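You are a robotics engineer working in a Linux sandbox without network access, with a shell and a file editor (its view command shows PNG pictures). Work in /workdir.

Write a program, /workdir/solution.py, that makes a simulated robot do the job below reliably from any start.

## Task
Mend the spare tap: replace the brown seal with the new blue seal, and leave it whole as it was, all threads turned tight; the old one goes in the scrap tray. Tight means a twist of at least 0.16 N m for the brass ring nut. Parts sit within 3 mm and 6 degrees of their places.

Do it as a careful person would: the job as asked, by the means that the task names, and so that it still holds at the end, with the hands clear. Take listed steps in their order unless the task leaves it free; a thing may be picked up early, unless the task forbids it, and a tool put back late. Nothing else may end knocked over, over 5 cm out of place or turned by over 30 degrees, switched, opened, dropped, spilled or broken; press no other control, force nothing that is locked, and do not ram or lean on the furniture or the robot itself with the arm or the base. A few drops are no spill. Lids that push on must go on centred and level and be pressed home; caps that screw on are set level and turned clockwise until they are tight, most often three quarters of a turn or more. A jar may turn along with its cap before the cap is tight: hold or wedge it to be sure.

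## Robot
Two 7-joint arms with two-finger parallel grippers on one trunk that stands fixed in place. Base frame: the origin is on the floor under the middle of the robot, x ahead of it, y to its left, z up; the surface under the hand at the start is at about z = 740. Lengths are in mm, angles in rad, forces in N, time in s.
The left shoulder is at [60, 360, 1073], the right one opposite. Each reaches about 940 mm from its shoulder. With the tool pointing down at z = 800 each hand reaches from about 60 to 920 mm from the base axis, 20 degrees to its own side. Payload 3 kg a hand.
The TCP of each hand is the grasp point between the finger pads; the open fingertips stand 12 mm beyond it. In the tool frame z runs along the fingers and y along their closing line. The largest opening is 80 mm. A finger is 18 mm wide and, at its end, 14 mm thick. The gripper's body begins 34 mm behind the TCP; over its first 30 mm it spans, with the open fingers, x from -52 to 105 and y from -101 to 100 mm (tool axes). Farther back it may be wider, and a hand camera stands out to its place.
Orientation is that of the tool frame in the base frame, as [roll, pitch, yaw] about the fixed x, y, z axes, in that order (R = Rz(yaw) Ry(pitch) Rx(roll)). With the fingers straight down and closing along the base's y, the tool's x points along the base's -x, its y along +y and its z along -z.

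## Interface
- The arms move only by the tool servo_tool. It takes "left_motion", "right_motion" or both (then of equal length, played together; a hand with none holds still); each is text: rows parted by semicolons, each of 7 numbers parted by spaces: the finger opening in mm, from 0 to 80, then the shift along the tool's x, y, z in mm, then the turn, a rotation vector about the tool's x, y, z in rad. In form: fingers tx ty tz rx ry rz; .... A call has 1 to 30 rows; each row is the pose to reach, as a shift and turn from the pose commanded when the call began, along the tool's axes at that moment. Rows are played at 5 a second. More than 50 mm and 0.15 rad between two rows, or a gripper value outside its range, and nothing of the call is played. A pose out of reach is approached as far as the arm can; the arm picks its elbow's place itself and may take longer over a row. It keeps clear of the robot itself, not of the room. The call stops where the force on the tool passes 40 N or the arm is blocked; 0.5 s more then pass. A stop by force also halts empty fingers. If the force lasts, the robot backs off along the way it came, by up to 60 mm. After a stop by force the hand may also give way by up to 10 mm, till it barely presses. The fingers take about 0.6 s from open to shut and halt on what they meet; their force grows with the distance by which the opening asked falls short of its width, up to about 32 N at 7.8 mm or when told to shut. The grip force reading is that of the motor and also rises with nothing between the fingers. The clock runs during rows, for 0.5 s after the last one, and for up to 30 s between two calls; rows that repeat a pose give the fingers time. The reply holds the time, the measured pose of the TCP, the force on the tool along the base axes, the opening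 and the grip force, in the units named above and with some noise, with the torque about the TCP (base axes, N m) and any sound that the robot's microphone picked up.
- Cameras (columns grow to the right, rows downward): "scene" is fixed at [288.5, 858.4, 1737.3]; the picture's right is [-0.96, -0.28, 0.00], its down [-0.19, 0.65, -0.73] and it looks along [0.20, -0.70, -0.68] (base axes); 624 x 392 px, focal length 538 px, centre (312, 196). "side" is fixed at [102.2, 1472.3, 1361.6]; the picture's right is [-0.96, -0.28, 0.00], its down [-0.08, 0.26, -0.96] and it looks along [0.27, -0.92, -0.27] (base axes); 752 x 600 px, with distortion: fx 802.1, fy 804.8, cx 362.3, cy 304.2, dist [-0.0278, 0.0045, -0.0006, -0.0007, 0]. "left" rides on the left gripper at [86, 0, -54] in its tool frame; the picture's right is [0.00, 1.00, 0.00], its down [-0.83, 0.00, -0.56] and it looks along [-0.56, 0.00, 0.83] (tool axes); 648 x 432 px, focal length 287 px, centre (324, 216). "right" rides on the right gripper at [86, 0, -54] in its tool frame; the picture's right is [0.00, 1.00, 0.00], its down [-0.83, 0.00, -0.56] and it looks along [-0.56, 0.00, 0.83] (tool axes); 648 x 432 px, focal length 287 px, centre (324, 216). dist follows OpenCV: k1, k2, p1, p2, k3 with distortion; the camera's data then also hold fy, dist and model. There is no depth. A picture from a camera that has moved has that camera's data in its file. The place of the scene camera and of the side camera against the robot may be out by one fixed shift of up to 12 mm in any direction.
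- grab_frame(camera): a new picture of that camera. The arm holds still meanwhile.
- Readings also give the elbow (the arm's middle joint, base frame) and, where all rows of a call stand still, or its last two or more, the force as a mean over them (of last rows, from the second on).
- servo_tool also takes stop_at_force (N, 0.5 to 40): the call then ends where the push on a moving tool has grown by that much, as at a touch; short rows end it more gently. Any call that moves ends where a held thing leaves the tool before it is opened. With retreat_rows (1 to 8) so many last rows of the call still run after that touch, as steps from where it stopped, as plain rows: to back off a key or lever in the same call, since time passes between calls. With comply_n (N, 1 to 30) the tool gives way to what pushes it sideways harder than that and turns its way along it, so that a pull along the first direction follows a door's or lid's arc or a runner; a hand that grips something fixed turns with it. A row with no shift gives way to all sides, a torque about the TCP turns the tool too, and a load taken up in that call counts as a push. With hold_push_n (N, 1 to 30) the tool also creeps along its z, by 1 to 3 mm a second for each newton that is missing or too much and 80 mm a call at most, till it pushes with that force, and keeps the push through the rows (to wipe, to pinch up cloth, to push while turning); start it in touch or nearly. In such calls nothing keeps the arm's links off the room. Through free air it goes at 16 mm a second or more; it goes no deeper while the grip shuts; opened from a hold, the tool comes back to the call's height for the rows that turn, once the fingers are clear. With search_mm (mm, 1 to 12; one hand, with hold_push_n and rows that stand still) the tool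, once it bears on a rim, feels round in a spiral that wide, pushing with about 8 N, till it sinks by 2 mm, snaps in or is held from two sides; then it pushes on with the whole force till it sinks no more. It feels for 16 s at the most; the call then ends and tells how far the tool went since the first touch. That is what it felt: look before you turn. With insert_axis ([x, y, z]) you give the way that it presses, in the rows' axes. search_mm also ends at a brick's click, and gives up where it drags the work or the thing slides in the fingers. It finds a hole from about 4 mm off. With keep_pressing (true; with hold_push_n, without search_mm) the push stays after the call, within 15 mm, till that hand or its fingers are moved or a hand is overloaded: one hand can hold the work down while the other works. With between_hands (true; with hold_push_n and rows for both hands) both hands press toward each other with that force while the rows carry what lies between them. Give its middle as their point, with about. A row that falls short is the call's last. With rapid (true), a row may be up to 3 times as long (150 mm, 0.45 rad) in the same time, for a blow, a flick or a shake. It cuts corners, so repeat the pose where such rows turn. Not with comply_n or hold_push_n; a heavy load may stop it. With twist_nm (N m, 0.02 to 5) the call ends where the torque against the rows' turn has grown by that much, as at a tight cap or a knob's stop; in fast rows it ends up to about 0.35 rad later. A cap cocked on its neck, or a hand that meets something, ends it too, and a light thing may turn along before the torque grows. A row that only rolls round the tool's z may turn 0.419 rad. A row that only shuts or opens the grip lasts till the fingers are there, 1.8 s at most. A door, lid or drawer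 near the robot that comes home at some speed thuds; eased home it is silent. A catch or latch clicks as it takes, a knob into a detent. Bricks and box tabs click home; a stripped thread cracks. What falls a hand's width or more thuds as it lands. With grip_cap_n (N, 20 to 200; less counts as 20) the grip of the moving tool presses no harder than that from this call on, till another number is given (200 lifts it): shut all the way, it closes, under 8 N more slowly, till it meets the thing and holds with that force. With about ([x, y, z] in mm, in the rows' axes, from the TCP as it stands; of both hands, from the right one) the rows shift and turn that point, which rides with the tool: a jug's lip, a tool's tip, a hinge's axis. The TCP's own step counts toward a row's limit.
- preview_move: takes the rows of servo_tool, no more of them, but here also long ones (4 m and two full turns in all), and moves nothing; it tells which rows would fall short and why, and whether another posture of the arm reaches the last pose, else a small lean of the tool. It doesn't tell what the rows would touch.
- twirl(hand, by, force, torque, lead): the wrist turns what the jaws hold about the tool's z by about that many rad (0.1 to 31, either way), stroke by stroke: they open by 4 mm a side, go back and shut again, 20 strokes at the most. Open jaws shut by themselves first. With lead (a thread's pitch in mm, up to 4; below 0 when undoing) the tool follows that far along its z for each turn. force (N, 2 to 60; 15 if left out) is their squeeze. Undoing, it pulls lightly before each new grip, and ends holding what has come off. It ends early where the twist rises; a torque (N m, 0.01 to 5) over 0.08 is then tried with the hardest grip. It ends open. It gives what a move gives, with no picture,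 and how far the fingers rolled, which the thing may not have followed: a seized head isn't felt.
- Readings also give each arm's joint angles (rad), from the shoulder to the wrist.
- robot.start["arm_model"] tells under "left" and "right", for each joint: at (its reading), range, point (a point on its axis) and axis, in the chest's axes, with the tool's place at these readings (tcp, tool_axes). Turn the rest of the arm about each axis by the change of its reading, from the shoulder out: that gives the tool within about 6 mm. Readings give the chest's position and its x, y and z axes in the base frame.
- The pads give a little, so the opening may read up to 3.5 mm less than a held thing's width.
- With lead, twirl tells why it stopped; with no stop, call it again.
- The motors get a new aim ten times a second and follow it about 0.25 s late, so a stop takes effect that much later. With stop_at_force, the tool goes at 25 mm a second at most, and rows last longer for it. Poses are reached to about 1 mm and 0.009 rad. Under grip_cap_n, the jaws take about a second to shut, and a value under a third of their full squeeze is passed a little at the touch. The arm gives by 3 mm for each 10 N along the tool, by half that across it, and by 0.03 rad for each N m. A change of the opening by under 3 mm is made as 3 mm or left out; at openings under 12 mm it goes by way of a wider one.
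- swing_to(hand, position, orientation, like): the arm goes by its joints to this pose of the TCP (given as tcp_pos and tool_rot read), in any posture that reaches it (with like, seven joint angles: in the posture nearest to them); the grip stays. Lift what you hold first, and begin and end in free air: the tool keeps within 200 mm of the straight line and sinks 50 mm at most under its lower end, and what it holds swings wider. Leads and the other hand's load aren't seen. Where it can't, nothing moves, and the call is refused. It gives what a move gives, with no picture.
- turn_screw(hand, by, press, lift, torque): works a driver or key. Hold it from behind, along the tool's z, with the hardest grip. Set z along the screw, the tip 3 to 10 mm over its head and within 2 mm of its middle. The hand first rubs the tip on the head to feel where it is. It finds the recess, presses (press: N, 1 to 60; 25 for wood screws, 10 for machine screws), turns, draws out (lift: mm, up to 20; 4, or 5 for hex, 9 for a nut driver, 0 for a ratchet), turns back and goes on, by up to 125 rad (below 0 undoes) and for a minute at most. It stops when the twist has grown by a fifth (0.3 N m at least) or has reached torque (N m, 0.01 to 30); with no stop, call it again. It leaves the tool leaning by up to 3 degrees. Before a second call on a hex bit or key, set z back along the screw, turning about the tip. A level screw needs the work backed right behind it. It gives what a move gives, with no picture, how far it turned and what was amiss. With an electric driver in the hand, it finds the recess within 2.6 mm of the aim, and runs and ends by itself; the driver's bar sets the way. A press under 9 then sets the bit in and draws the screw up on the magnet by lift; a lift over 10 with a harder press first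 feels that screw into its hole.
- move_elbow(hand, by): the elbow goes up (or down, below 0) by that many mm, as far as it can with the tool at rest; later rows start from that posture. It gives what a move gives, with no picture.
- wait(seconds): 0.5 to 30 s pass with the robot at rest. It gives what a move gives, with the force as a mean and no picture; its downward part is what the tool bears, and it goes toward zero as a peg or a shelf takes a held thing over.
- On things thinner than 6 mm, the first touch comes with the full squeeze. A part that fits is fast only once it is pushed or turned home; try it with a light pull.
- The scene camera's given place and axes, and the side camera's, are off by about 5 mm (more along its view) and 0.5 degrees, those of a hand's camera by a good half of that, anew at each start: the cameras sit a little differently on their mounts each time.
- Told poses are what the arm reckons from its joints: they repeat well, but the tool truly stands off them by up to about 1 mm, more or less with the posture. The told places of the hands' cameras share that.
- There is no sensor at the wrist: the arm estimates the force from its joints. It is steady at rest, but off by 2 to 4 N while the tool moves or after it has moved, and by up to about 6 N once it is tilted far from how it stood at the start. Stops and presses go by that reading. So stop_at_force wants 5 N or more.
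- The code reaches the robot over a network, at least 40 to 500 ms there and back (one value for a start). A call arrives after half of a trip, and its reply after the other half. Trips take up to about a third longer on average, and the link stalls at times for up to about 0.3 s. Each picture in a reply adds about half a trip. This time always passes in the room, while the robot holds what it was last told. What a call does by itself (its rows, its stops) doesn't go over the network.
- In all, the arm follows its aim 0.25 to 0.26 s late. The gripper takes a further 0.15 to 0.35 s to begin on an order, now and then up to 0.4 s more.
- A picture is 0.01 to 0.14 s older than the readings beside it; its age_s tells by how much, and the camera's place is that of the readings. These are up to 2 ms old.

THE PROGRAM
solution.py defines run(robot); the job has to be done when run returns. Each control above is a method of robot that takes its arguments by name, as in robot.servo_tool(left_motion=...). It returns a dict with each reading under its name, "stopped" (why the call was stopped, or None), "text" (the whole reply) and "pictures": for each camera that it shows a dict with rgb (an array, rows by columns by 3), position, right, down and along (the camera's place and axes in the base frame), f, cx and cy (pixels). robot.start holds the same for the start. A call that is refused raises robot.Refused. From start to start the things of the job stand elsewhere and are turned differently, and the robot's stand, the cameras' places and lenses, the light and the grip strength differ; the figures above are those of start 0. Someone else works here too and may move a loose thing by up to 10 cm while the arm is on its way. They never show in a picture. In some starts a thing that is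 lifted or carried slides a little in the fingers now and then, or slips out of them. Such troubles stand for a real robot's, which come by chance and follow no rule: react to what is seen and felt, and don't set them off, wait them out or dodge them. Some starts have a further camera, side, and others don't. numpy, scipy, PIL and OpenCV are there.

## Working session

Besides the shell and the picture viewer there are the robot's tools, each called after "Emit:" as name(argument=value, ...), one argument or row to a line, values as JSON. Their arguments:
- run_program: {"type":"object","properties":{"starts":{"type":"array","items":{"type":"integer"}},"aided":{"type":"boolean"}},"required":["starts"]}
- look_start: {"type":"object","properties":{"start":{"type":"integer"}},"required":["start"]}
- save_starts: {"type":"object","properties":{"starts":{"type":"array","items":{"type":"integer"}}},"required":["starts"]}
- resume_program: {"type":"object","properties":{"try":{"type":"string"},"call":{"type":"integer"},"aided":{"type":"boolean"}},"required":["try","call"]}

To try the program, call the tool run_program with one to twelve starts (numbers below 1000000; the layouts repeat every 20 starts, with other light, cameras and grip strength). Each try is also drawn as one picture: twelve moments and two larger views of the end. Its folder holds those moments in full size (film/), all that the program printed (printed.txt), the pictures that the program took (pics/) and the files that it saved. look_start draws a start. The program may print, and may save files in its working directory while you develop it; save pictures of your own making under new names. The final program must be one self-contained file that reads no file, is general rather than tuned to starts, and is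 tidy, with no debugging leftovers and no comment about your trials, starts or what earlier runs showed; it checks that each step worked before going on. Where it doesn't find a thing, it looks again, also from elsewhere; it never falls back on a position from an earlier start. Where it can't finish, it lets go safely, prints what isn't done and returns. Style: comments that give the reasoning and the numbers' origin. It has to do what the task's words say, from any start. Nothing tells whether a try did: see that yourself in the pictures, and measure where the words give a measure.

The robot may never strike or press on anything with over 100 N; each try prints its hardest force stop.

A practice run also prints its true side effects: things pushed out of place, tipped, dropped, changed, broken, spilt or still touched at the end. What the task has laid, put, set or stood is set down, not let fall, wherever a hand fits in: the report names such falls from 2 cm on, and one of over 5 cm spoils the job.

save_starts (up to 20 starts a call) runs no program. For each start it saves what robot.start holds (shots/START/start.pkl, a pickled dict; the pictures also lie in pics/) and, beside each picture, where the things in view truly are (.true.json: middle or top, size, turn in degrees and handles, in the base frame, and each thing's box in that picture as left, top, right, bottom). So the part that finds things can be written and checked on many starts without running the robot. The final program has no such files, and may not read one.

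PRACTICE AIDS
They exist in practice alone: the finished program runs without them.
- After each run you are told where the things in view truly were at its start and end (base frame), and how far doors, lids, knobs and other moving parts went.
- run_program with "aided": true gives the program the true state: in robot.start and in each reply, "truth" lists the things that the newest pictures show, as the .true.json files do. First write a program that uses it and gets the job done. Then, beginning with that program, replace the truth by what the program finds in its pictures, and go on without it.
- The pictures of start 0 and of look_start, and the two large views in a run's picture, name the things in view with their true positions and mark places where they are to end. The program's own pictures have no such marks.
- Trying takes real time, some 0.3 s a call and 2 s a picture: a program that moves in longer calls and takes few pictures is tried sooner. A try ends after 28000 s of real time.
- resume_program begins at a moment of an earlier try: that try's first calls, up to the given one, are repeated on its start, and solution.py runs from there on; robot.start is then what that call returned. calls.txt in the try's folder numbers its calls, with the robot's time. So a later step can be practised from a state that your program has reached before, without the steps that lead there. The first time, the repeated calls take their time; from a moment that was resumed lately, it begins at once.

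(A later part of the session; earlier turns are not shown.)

View /tmp/m.png

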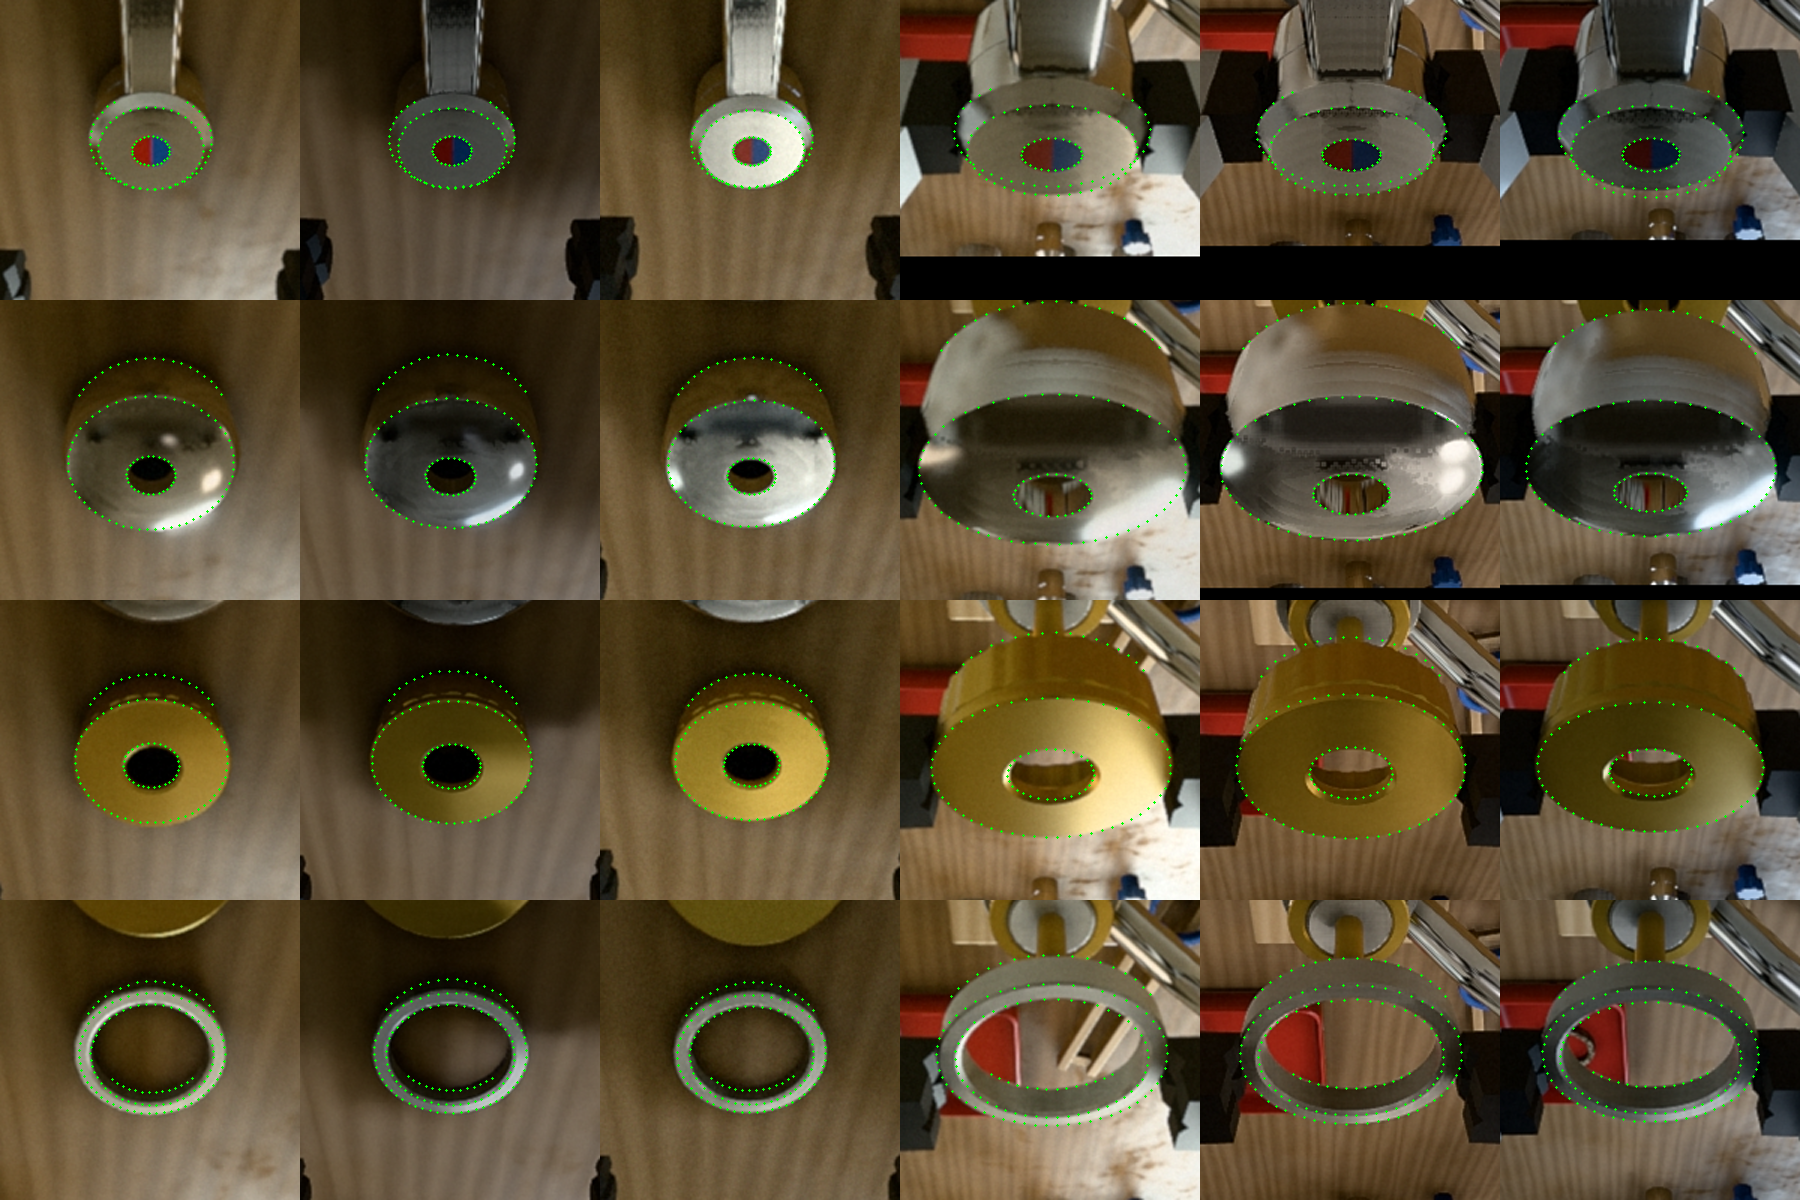

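```bash
cd /workdir && ls -la . src dev && cat src/a_head.py src/b_vision.py
```

```text
.:
total 48
drwxr-xr-x  8 agent agent  4096 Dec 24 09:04 .
drwxr-xr-x 22 root  root   4096 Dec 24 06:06 ..
drwxr-xr-x  2 agent agent  4096 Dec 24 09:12 dev
drwxr-xr-x  2 agent agent  4096 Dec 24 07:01 pics
drwxr-xr-x 55 agent agent  4096 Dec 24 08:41 runs
drwxr-xr-x 22 agent agent  4096 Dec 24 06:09 shots
-rw-r--r--  1 agent agent 14300 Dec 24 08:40 solution.py
drwxr-xr-x  2 agent agent  4096 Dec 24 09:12 src
drwxr-xr-x  3 agent agent  4096 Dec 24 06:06 start0

dev:
total 180
drwxr-xr-x 2 agent agent 4096 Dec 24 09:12 .
drwxr-xr-x 8 agent agent 4096 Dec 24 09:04 ..
-rw-r--r-- 1 agent agent 1123 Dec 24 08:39 an.py
-rw-r--r-- 1 agent agent 3545 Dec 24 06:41 base.py
-rw-r--r-- 1 agent agent 2382 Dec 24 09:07 cal.pkl
-rw-r--r-- 1 agent agent 1817 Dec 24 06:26 cam.py
-rw-r--r-- 1 agent agent 1621 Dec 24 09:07 data.py
-rw-r--r-- 1 agent agent  461 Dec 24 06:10 e1.py
-rw-r--r-- 1 agent agent  772 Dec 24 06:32 e10.py
-rw-r--r-- 1 agent agent  422 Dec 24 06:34 e11.py
-rw-r--r-- 1 agent agent  613 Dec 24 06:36 e12.py
-rw-r--r-- 1 agent agent 1134 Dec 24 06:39 e13.py
-rw-r--r-- 1 agent agent  652 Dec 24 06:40 e14.py
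-rw-r--r-- 1 agent agent  567 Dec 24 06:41 e15.py
-rw-r--r-- 1 agent agent  487 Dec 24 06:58 e16.py
-rw-r--r-- 1 agent agent  542 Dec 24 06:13 e2.py
-rw-r--r-- 1 agent agent  311 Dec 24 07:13 e20.py
-rw-r--r-- 1 agent agent  515 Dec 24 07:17 e21.py
-rw-r--r-- 1 agent agent  970 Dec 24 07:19 e22.py
-rw-r--r-- 1 agent agent  738 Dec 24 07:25 e23.py
-rw-r--r-- 1 agent agent 1207 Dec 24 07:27 e24.py
-rw-r--r-- 1 agent agent  800 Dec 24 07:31 e25.py
-rw-r--r-- 1 agent agent 1002 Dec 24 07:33 e26.py
-rw-r--r-- 1 agent agent  929 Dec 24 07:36 e27.py
-rw-r--r-- 1 agent agent 1628 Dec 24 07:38 e28.py
-rw-r--r-- 1 agent agent 1299 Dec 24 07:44 e29.py
-rw-r--r-- 1 agent agent  680 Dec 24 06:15 e3.py
-rw-r--r-- 1 agent agent  654 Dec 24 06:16 e4.py
-rw-r--r-- 1 agent agent  437 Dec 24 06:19 e5.py
-rw-r--r-- 1 agent agent  914 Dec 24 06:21 e6.py
-rw-r--r-- 1 agent agent  705 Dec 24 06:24 e7.py
-rw-r--r-- 1 agent agent  909 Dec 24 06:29 e8.py
-rw-r--r-- 1 agent agent  879 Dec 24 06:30 e9.py
-rw-r--r-- 1 agent agent 1400 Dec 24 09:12 ev.py
-rw-r--r-- 1 agent agent 1219 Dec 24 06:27 kin.py
-rw-r--r-- 1 agent agent 4997 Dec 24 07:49 lib.py
-rw-r--r-- 1 agent agent  268 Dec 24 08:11 ls.py
-rw-r--r-- 1 agent agent  785 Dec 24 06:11 mont.py
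-rw-r--r-- 1 agent agent 9303 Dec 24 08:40 p1.py
-rw-r--r-- 1 agent agent  511 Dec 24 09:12 shapes.py
-rw-r--r-- 1 agent agent 4817 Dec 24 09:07 v0.py

src:
total 24
drwxr-xr-x 2 agent agent 4096 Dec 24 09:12 .
drwxr-xr-x 8 agent agent 4096 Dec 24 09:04 ..
-rw-r--r-- 1 agent agent  312 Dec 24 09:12 a_head.py
-rw-r--r-- 1 agent agent 8868 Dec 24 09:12 b_vision.py
from collections import namedtuple

import cv2
import numpy as np
from scipy import ndimage
from scipy.optimize import least_squares
from scipy.spatial.transform import Rotation

UP = np.array([0.0, 0.0, 1.0])
FINE, COARSE = 0.8, 1.6
EDGE_FLOOR = 0.3
GRID_LIMIT = 30000
def unit(v): return v / np.linalg.norm(v)
# --------------------------------------------------------------------------
# Vision: every part is round, so it is found by fitting its circular edges.
# --------------------------------------------------------------------------

class View:
    """One picture of a hand camera, with the camera's corrected pose."""

    def __init__(self, picture, shift, mount):
        self.rgb = np.asarray(picture['rgb'], np.float32)
        self.focal = float(picture['f'])
        self.centre = np.array([picture['cx'], picture['cy']]) - 0.5
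        self.told_eye = np.array(picture['position'], float)
        self.told_frame = np.array([picture[k] for k in ('right', 'down', 'along')], float)
        self.fields = {}
        self.place(shift, mount)

    def place(self, shift, mount):
        """shift: told camera place against the TCP readings (base axes);
        mount: how the camera sits off its mount (3 mm values, 3 rad values)."""
        self.eye = self.told_eye - shift + mount[:3] @ self.told_frame
        self.frame = Rotation.from_rotvec(mount[3:]).as_matrix().T @ self.told_frame

    def project(self, points):
        local = (np.asarray(points, float) - self.eye) @ self.frame.T
        return self.centre + self.focal * local[..., :2] / np.maximum(local[..., 2:], 1.0)

    def on_level(self, pixels, z):
        """Where the rays of these pixels meet the height z."""
        flat = (np.asarray(pixels, float) - self.centre) / self.focal
        rays = flat @ self.frame[:2] + self.frame[2]
        return self.eye + rays * (z - self.eye[2]) / np.minimum(rays[..., 2:], -1e-3)

    def shows(self, points):
        pixels = self.project(points)
        return np.all((pixels > 1) & (pixels < np.array(self.rgb.shape[1::-1]) - 2), axis=-1)

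    def edges(self, blur):
        """Colour gradient as (cos 2a, sin 2a, 1) * strength, so that its sign does not matter."""
        if blur not in self.fields:
            soft = cv2.GaussianBlur(np.sqrt(self.rgb + 8), (0, 0), blur)
            gx, gy = cv2.Sobel(soft, -1, 1, 0) / 8, cv2.Sobel(soft, -1, 0, 1) / 8
            xx, yy, xy = (gx * gx).mean(2), (gy * gy).mean(2), (gx * gy).mean(2)
            self.fields[blur] = np.dstack([xx - yy, 2 * xy, xx + yy])
        return self.fields[blur]

    def crossing(self, points, tangents):
        """Pixels of points on an edge, and the edge's normals in the picture."""
        pixels = self.project(points)
        along = self.project(points + 0.1 * tangents) - pixels
        along /= np.linalg.norm(along, axis=-1, keepdims=True) + 1e-9
        return pixels, along[..., ::-1] * [1, -1]

    def support(self, points, tangents, blur=FINE, floor=EDGE_FLOOR):
        """Per point: 1 on a clear edge of the right direction, 0 on a blank, -1 on one across."""
        pixels, normals = self.crossing(points, tangents)
        field = sample(self.edges(blur), pixels)
        return across(field, normals) / (field[..., 2] + floor ** 2)

    def nearest_edge(self, pixels, normals, reach):
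        """Per point: the distance in pixels to the best edge along its normal, and its merit."""
        steps = np.arange(-reach - 0.5, reach + 0.6, 0.5)
        field = sample(self.edges(FINE), pixels[:, None] + steps[:, None] * normals[:, None])
        power = np.sqrt(np.maximum(across(field, normals[:, None]), 0))
        before, here, after = power[:, :-2], power[:, 1:-1], power[:, 2:]
        merit = ((here >= before) & (here > after)) * here / (here + EDGE_FLOOR)
        merit /= 1 + (steps[1:-1] / reach) ** 2
        vertex = 0.25 * (before - after) / np.minimum(before - 2 * here + after, -1e-6)
        best = np.arange(len(merit)), merit.argmax(1)
        return steps[1:-1][best[1]] + np.clip(vertex[best], -0.25, 0.25), merit[best]

    def colour(self, points):
        return np.median(sample(self.rgb, self.project(points[self.shows(points)])), axis=0)


def sample(image, pixels):
    """Bilinear look-up for any array of pixels (remap wants them as a small 2-D grid)."""
    flat = pixels.reshape(-1, 2).astype(np.float32)
    grid = np.vstack([flat, np.zeros((1024 - len(flat) % 1024, 2), np.float32)])
    values = cv2.remap(image, grid.reshape(-1, 1024, 2), None, cv2.INTER_LINEAR)
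    return values.reshape(-1, image.shape[2])[:len(flat)].reshape(*pixels.shape[:-1], -1)


def across(field, normals):
    nx, ny = normals[..., 0], normals[..., 1]
    return field[..., 0] * (nx * nx - ny * ny) + field[..., 1] * 2 * nx * ny


def outline(shape, base, axis, eye):
    """Points (from base) and tangents on the circles of a shape that face the eye."""
    near = unit(np.cross(axis, np.cross(eye - base, axis)) + 1e-6 * np.cross(axis, [0.6, 0.8, 0]))
    side = np.cross(axis, near)
    points, tangents = [], []
    for radius, height, first, last in shape:
        count = max(3, round((last - first) / 180 * (8 + 0.8 * radius)))
        half = np.radians(first + (last - first) * (np.arange(count) + 0.5) / count)
        angle = np.r_[half, -half][:, None]
        points.append(radius * (np.cos(angle) * near + np.sin(angle) * side) + height * axis)
        tangents.append(np.cos(angle) * side - np.sin(angle) * near)
    return np.vstack(points), np.vstack(tangents)


Pose = namedtuple('Pose', 'base axis score')      # middle of the underside, axis, edge support


def fit(views, shape, base, spread, axis=UP, frame=np.eye(3)):
    """Fit a shape to one or more views.

    spread holds five half-ranges: shifts along the columns of frame (mm) and tilts about its
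    first two columns (degrees). A grid over them finds the likely poses, the best few are
    drawn onto the edges by least squares, and the one with most support is returned.
    """
    base, spread = np.array(base, float), np.array(spread, float)
    models = [(view, *outline(shape, base, axis, view.eye)) for view in views]
    pivot = axis * np.mean([circle[1] for circle in shape])

    def moved(states, points, shift=True):
        states = np.atleast_2d(states)
        turns = Rotation.from_rotvec(np.radians(states[:, 3:]) @ frame[:, :2].T).as_matrix()
        if not shift:
            return points @ turns.transpose(0, 2, 1)
        return ((points - pivot) @ turns.transpose(0, 2, 1) + pivot + base
                + (states[:, :3] @ frame.T)[:, None])

    def support(states, blur, floor, every=1):
        total = 0
        for view, points, tangents in models:
            where = moved(states, points[::every])
            marks = view.support(where, moved(states, tangents[::every], False), blur, floor)
            total += marks.sum(1) / np.maximum(view.shows(where).sum(1), 0.7 * where.shape[1])
        return total / len(models)

    def slopes(view, points, tangents, state):
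        pixels, normals = view.crossing(moved(state, points)[0], moved(state, tangents, False)[0])
        motion = view.project(moved(state + 0.1 * np.eye(5), points)) - pixels
        return pixels, normals, 10 * (motion * normals).sum(-1).T

    def refine(state):
        stiffness = np.diag(1 / np.maximum(spread, 1e-3) ** 2)
        for reach in (3, 2, 1.5, 1.5):
            rows = []
            for view, points, tangents in models:
                pixels, normals, slope = slopes(view, points, tangents, state)
                rows.append(np.column_stack([slope, *view.nearest_edge(pixels, normals, reach)]))
            rows = np.vstack(rows)
            slope, miss, merit, step = rows[:, :5], rows[:, 5], rows[:, 6], np.zeros(5)
            for _ in range(4):
                weight = 0.3 * merit / (1 + ((miss - slope @ step) / 0.8) ** 2)
                step = np.linalg.solve(slope.T @ (slope * weight[:, None]) + stiffness,
                                       slope.T @ (weight * miss) - stiffness @ state)
            state = state + step
        return state

    # Grid steps move the outline by about 2 px, the width of a blurred edge.
    speed = np.max([np.sqrt((slopes(*m, np.zeros(5))[2] ** 2).mean(0)) for m in models], axis=0)
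    steps = spread * speed / 2.0
    while np.prod(2 * np.round(steps) + 1) > GRID_LIMIT:
        steps *= 0.93
    ticks = [np.linspace(-s, s, 2 * n + 1) if n else [0.0]
             for s, n in zip(spread, np.round(steps).astype(int))]
    grid = np.stack(np.meshgrid(*ticks, indexing='ij'), -1)
    states = grid.reshape(-1, 5)
    scores = np.concatenate([support(states[k:k + 4000], COARSE, EDGE_FLOOR / 2, 2)
                             for k in range(0, len(states), 4000)]).reshape(grid.shape[:-1])
    peaks = np.flatnonzero(scores == ndimage.maximum_filter(scores, 3))
    peaks = peaks[np.argsort(-scores.ravel()[peaks])[:8]]
    states = np.array([refine(states[k]) for k in peaks])
    scores = support(states, FINE, EDGE_FLOOR)
    state = states[scores.argmax()]
    return Pose(moved(state, np.zeros((1, 3)))[0, 0], moved(state, axis[None], False)[0, 0],
                scores.max())
```

```bash
cd /workdir && cat dev/lib.py dev/p1.py
```

```text
import numpy as np, cv2, pickle
from scipy.spatial.transform import Rotation as Rot
np.set_printoptions(precision=2, suppress=True, linewidth=200)
DOWN = np.diag([-1.0, 1.0, -1.0])
UP = np.array([0, 0, 1.0])
def attitude(a):
    return Rot.from_euler('ZXY', a, degrees=True).as_matrix() @ DOWN
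def heading(a): return np.array([np.cos(np.radians(a)), np.sin(np.radians(a)), 0])
class Dropped(Exception): pass
class Rig:
    def __init__(s, robot):
        s.robot, s.last, s.log, s.truth = robot, robot.start, [], {}
        s.note(robot.start)
        s.L, s.R = Hand(s, 'left'), Hand(s, 'right')
    def note(s, r):
        t = r.get('truth') or []
        if isinstance(t, dict): t = t.get('things', t)
        for x in t: s.truth[x['name']] = x
        return {x['name']: x for x in t}
    def tr(s, name):
        k = [n for n in s.truth if name in n][0]
        return s.truth[k]
    def c(s, name): return np.array(s.tr(name)['centre'], float)
    def pic(s, cam, tag):
        r = s.robot.grab_frame(camera=cam); t = s.note(r)
        s.log.append(dict(tag=tag, cam=cam, truth=t, read={k: v for k, v in s.last.items() if k.startswith(('left_', 'right_', 'time'))}))
        pickle.dump(s.log, open('log.pkl', 'wb'))
        return r['pictures'][cam]
class Hand:
    def __init__(s, rig, side):
        s.rig, s.side = rig, side
        s.gap = s.read('finger_gap'); s.sync()
    def read(s, key): return s.rig.last[s.side + '_' + key]
    @property
    def at(s): return np.array(s.read('tcp_pos'), float)
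    @property
    def axes(s): return Rot.from_euler('xyz', s.read('tool_rot')).as_matrix()
    @property
    def force(s): return np.array(s.read('force'), float)
    def angles(s):
        a = Rot.from_matrix(s.axes @ DOWN).as_euler('ZXY', degrees=True)
        near = getattr(s, 'a', None)
        near = np.degrees(0.45 - s.read('joint angles')[6]) if near is None else near[0]
        a[0] = near + (a[0] - near + 180) % 360 - 180
        return a
    def sync(s): s.p, s.a = s.at, s.angles()
    def show(s, tag=''):
        l = s.rig.last
        ex = [x for x in l['text'].split('\n') if not x.startswith(('left', 'right', 'chest', 'time', 'stopped'))]
        print('%-12s t=%.0f' % (tag, l['time']), s.at, s.angles(), 'F', s.force, 'gap', s.read('finger_gap'), s.read('finger_force'), (l['stopped'] or '')[:90], ex or '')
    def play(s, rows, **kw):
        txt = '; '.join(' '.join('%.4f' % v for v in r) for r in rows)
        r = s.rig.last = s.rig.robot.servo_tool(**{s.side + '_motion': txt}, **kw); s.rig.note(r)
        return r
    def go(s, p=None, yaw=None, tilt=None, roll=None, gap=None, step=35, turn=7.5, rest=0, **kw):
        if gap is not None: s.gap = gap
        p1 = s.p if p is None else np.array(p, float)
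        a1 = np.array([o if n is None else n for o, n in zip(s.a, (yaw, roll, tilt))], float)
        while True:
            p0, a0, R0 = s.p, s.a, attitude(s.a)
            n = int(max(1, np.ceil(np.linalg.norm(p1 - p0) / step), np.ceil(np.linalg.norm(a1 - a0) / turn)))
            m = min(n, 30 - rest, 22 if np.linalg.norm(a1 - a0) > 165 else 30)
            rows = [[s.gap, *(R0.T @ (p1 - p0) * k / n), *Rot.from_matrix(R0.T @ attitude(a0 + (a1 - a0) * k / n)).as_rotvec()] for k in range(1, m + 1)]
            r = s.play(rows + rows[-1:] * rest, **kw)
            s.p, s.a = p0 + (p1 - p0) * m / n, a0 + (a1 - a0) * m / n
            if r['stopped']:
                if 'stop_at_force' in kw and 'as much as was asked' in r['stopped']:
                    d = (p1 - p0) / max(1e-6, np.linalg.norm(p1 - p0)); s.p = p0 + d * ((s.at - p0) @ d)
                else:
                    s.sync(); s.show('STOP')
                if 'left the tool' in r['stopped']: raise Dropped()
                return False
            if np.linalg.norm(s.at - s.p) > 3 or abs(s.angles() - s.a).max() > 3:
                s.show('OFF %s' % (s.at - s.p))
                if np.linalg.norm(s.force) < 6 and np.linalg.norm(s.at - s.p) > 6 or abs(s.angles() - s.a).max() > 3:
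                    print(r['text']); s.sync(); return False
            if m == n: return True
    def by(s, d, **kw): return s.go(s.p + np.array(d, float), **kw)
    def to_z(s, z, **kw): return s.go([*s.p[:2], z], **kw)
    def resync(s):
        s.p, s.a = s.at, s.angles()
    def grip(s, gap):
        s.go(gap=gap, rest=2); return s.read('finger_gap')
    def pic(s, tag): return s.rig.pic(s.side, tag)
    def look(s, target, dist, yaw, tilt, **kw):
        R = attitude([yaw, 0, tilt])
        return s.go(np.array(target, float) - R @ (np.array([86, 0, -54.0]) + dist * np.array([-0.562, 0, 0.827])), yaw, tilt, 0, **kw)
    def twirl(s, **kw):
        r = s.rig.last = s.rig.robot.twirl(hand=s.side, **kw); s.rig.note(r); s.a = None; s.sync(); s.gap = s.read('finger_gap'); s.show('twirl')
        return r
    def push(s, f, n=8):
        r = s.play([[s.gap, 0, 0, 0, 0, 0, 0]] * n, hold_push_n=f); s.show('push%d' % f)
        s.p = s.at - UP * f * 0.55
        return r
PARTS = dict(handle=(888, 758.4, 58), dome=(860, 755.6, 76), nut=(860, 756, 70), slip=(851, 755, 70))
def run(robot):
    import sys
    out = sys.stdout; sys.stdout = f = open('out.txt', 'w')
    try: run2(robot)
    finally: sys.stdout = out; f.close(); print(open('out.txt').read()[-150:])
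def run2(robot):
    g = Rig(robot); L, R = g.L, g.R
    try: job(g, L, R); print('END')
    except Dropped:
        print('DROPPED')
        for h in (L, R): h.pic('drop')
        g.pic('scene', 'drop')
def held(g, h, name, tag):
    h.pic(name + ':' + tag); t = g.tr(name)
    print('   %-7s %-8s in hand' % (name, tag), attitude([h.angles()[0], 0, 0]).T @ (np.array(t['centre']) - h.at), 'tilt', t['tilt'], 'yaw', t['yaw'], 'gap', h.read('finger_gap'), h.read('finger_force'))
def job(g, L, R):
    L.go([480, 330, 1100], 0, 20, 0, gap=70); L.pic('survey'); L.go(gap=20, rest=1); L.pic('fingers')
    R.go([620, -130, 1100], 0, 20, 0, gap=70); R.pic('survey'); g.pic('scene', 'survey'); R.go(gap=20, rest=1); R.pic('fingers')
    tap = g.c('dome') * [1, 1, 0]; print('tap', tap, 'blue', g.c('blue seal'), 'tray', np.array(g.truth['scrap']['top'], float))
    dot = tap + UP * 897
    for yaw, tilt, d in ((0, 0, 200), (0, 0, 150), (180, 0, 150), (90, 0, 150)):
        R.look(dot, d, yaw, tilt, gap=70); R.pic('dot')
    spots = {n: tap + [-150, y, 0] for n, y in zip(PARTS, (-320, -245, -170, -100))}
    for name, (z, zt, op) in PARTS.items():
        R.go(tap + UP * 940, 90, 0, 0, gap=op); R.pic(name + ':above')
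        R.to_z(z + 20); R.go(tap + UP * z, step=4, stop_at_force=8); R.pic(name + ':open')
        if name == 'nut':
            for k in range(3):
                r = R.twirl(by=-20, force=20, torque=1.0, lead=-1.5)
                if r['stopped']: break
            R.grip(0); held(g, R, name, 'off')
            R.to_z(900, step=10); R.go(tap + UP * 915); R.go(yaw=90, tilt=0, roll=0)
        else:
            f0 = R.force; R.grip(0); R.show('grip'); print('   dF', R.force - f0); held(g, R, name, 'grip')
            R.by([0, 0, 20], step=4); R.to_z(915, step=10)
        held(g, R, name, 'lifted')
        R.to_z(935); R.go(spots[name] + UP * 935); R.to_z(zt + 12); held(g, R, name, 'carried')
        R.to_z(zt - 8, step=3, stop_at_force=6); R.show('set')
        R.grip(op); R.by([0, 0, 60]); R.pic(name + ':parked'); print('   parked', g.c(name) - spots[name], g.tr(name)['tilt'])
        R.to_z(940)
    # spout
    sy = g.tr('swivel')['yaw']; gp = tap + 62 * heading(sy)
    R.go(gp + UP * 940, sy, 0, 0, gap=45); R.pic('swivel:above')
    R.to_z(865); R.to_z(839, step=4, stop_at_force=8); R.pic('swivel:open'); R.grip(0); R.show('grip'); held(g, R, 'swivel', 'grip')
    R.go(gp + UP * 845, tilt=-2.5); R.to_z(905, step=5); R.to_z(945, step=10); held(g, R, 'swivel', 'lifted')
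    peg = tap + [80, -180, 0]; pp = peg + 63.2 * heading(200)
    R.go(pp + UP * 945, 200); held(g, R, 'swivel', 'carried'); R.to_z(870); held(g, R, 'swivel', 'peg1'); R.to_z(832); held(g, R, 'swivel', 'peg2'); centre(g, R, peg)
    seat(g, R, 790, 796); R.show('on peg'); held(g, R, 'swivel', 'pegged')
    if R.at[2] > 812: return
    zp = R.at[2]
    R.grip(45); R.by([0, 0, 70]); R.pic('swivel:parked'); print('   parked', g.c('swivel') - peg, g.tr('swivel')['yaw'], g.tr('swivel')['tilt'])
    R.to_z(950); R.go(tap + [-130, -280, 980], 30, 0)
    # brown seal
    Y = 105; fw = heading(Y + 180)
    L.go(tap - 120 * fw + UP * 1000, Y, 45, 0, gap=62); L.go(tap - 5 * fw + UP * 930, Y, 60); L.pic('brown:above')
    L.to_z(860); L.pic('brown:near'); L.to_z(825, step=10); L.to_z(806.5, step=3, stop_at_force=6); L.show('at seal'); L.pic('brown:open')
    f0 = L.force; L.grip(0); L.show('grip'); print('   dF', L.force - f0); held(g, L, 'brown', 'grip')
    L.to_z(877, step=6); held(g, L, 'brown', 'up')
    L.by(-8 * fw, step=4); L.to_z(860, step=2, stop_at_force=5); L.grip(60); held(g, L, 'brown', 'hung')
    L.go(tap - 7 * fw + UP * 845, step=4, stop_at_force=6); L.grip(0); held(g, L, 'brown', 'regrip')
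    L.go(tap - 5.5 * fw + UP * 862, step=4); L.to_z(902, step=4); held(g, L, 'brown', 'lifted'); L.to_z(925)
    tray = np.array(g.truth['scrap']['top'], float) * [1, 1, 0]
    L.go(tray + UP * 900, tilt=20); held(g, L, 'brown', 'carried'); tray = np.array(g.truth['scrap']['top'], float) * [1, 1, 0]
    L.go(tray + UP * 785); L.to_z(745, step=3, stop_at_force=6); L.show('set'); L.grip(58); L.by([0, 0, 80]); L.pic('brown:parked')
    print('   brown in tray', g.c('brown') - tray, g.tr('brown')['tilt'])
    L.to_z(950); L.go([480, 380, 1080], 0, 20)
    # blue seal
    b = g.c('blue seal') * [1, 1, 0]
    by = blue_yaw(b, tap); print('yaw', by)
    R.go(b + UP * 950, by, 0, gap=66); R.pic('blue:above'); b = g.c('blue seal'); print('blue', b, g.tr('blue seal')['tilt'])
    R.go(b + UP * 60); R.pic('blue:near'); b = g.c('blue seal'); R.go(b + UP * 35); R.to_z(b[2] + 9, step=3, stop_at_force=6); R.pic('blue:open')
    R.grip(0); R.show('grip'); held(g, R, 'blue seal', 'grip')
    R.to_z(920, step=20); held(g, R, 'blue seal', 'lifted')
    R.go(tap + UP * 920, -90); held(g, R, 'blue seal', 'carried')
    R.to_z(900); R.to_z(880, step=3, rest=4); held(g, R, 'blue seal', 'round')
    for k in range(3):
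        ok = R.to_z(855, step=2, stop_at_force=6); R.show('down'); held(g, R, 'blue seal', 'down')
        if R.at[2] < 858: break
        R.play([[0, 0, 0, 0, 0, 0, 0]] * 5, hold_push_n=5, search_mm=4); R.show('search'); R.sync(); held(g, R, 'blue seal', 'searched')
        if R.at[2] < 858: R.go([*R.at[:2], 855], -90, 0, 0); break
    else: return
    c = R.p - UP * 10.5
    for th in (20, 44, 68, 60): R.go(c - attitude([-90, 0, th]) @ [0, 0, 9.5], tilt=th, turn=3)
    held(g, R, 'blue seal', 'leant')
    R.to_z(798, step=3, stop_at_force=6); R.show('seat')
    R.grip(60); R.to_z(930, step=15); R.pic('blue:done'); print('   blue', g.c('blue seal') - tap, g.tr('blue seal')['tilt'])
    # spout back
    R.go(tap + [0, -100, 960], tilt=0); R.go(pp + UP * 950, 200, 0, gap=45); R.pic('swivel:search'); print('   found', g.c('swivel') - peg, g.tr('swivel')['yaw'])
    R.to_z(zp + 60); R.pic('swivel:near'); R.to_z(zp + 20); R.to_z(790, step=4, stop_at_force=8); R.grip(0); held(g, R, 'swivel', 'regrip')
    R.by([0, 0, 40], step=5); R.to_z(945); held(g, R, 'swivel', 'lifted2')
    R.go(tap + 63.2 * heading(145) + UP * 945, 145, -3.5); held(g, R, 'swivel', 'back'); R.to_z(902, step=10); held(g, R, 'swivel', 'hover'); centre(g, R, tap)
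    seat(g, R, 837, 841); R.show('spout down'); held(g, R, 'swivel', 'seat')
    if R.at[2] > 845: return
    R.grip(45); R.to_z(940); R.pic('swivel:done'); print('   spout', g.c('swivel') - tap, g.tr('swivel')['yaw'], g.tr('swivel')['tilt'])
    for name in list(PARTS)[::-1]:
        z, zt, op = PARTS[name]
        R.go(spots[name] + UP * 940, 90, 0, 0, gap=op); R.pic(name + ':search')
        c = g.c(name) * [1, 1, 0] + (37 * heading(g.tr(name)['yaw'] + 180) if name == 'handle' else 0); print('   found', name, c - spots[name], g.tr(name)['yaw'])
        if np.linalg.norm(c - spots[name]) < 2: c = spots[name]
        R.go(c + UP * (zt + 50)); R.pic(name + ':near'); R.to_z(zt + 15); R.to_z(zt, step=4, stop_at_force=8); R.grip(0); held(g, R, name, 'regrip')
        R.to_z(935, step=20); R.go(tap + UP * 935); R.to_z(915); held(g, R, name, 'hover')
        seat(g, R, z, z + dict(nut=7, dome=3, handle=4, slip=2)[name]); R.show('touch'); held(g, R, name, 'seat')
        if name == 'nut':
            if R.at[2] > 868: return
            for k in range(3):
                r = R.twirl(by=25, force=20, torque=0.3, lead=1.5); R.pic('nut:tight'); print('   nut', g.c('nut'), g.tr('nut')['yaw'], 'spout', g.tr('swivel')['yaw'])
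                if r['stopped']: break
        elif name in ('dome', 'handle'):
            if R.at[2] > z + 5: return
            R.push(25); R.go(R.at + UP * 0.5); R.sync()
        R.grip(op); R.to_z(940); R.resync(); R.pic(name + ':done'); print('   done', name, g.c(name) - tap, g.tr(name)['yaw'], g.tr(name)['tilt'])

def blue_yaw(b, tap):
    pts = [(x, y * 47, 12) for x in (-9, 9) for y in (-1, 1)] + [(x, y * 59, -22) for x in (-9, 9) for y in (-1, 1)]
    pts += [(x, y, -34) for x in (-20, 20) for y in range(-100, 101, 10)] + [(x, y, -45) for x in (-31, 31) for y in range(-100, 101, 10)] + [(-52, y, -44) for y in (-18, 0, 18)] + [(x, y, -51) for x in (80, 106) for y in (-13, 13)]
    best = None
    for yaw in range(-90, 91, 15):
        P = np.array([*b[:2], 765]) + np.array(pts) @ attitude([yaw, 0, 0]).T - tap
        d1 = np.where(P[:, 2] < 780, np.maximum(abs(P[:, 0]) - 50, abs(P[:, 1]) - 73), 99)
        d2 = np.where(P[:, 2] < 890, np.hypot(P[:, 0], P[:, 1]) - 29, 99)
        sc = min(d1.min(), d2.min(), 20) - 0.01 * abs(yaw + 90)
        if best is None or sc > best[0]: best = sc, yaw
    return best[1]

def centre(g, R, p):
    t = g.tr('swivel'); e = (p - (np.array(t['centre']) - 78.2 * heading(t['yaw']))) * [1, 1, 0]
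    print('   centre', e); R.by(e)

def seat(g, R, z, ok):
    for k in range(3):
        R.to_z(z - 8, step=3, stop_at_force=6); print('   touch', R.at, R.force)
        if R.at[2] < ok: return True
        R.play([[0, 0, 0, 0, 0, 0, 0]] * 5, hold_push_n=8, search_mm=4); R.show('search'); R.sync()
        if R.at[2] < ok: return True
```

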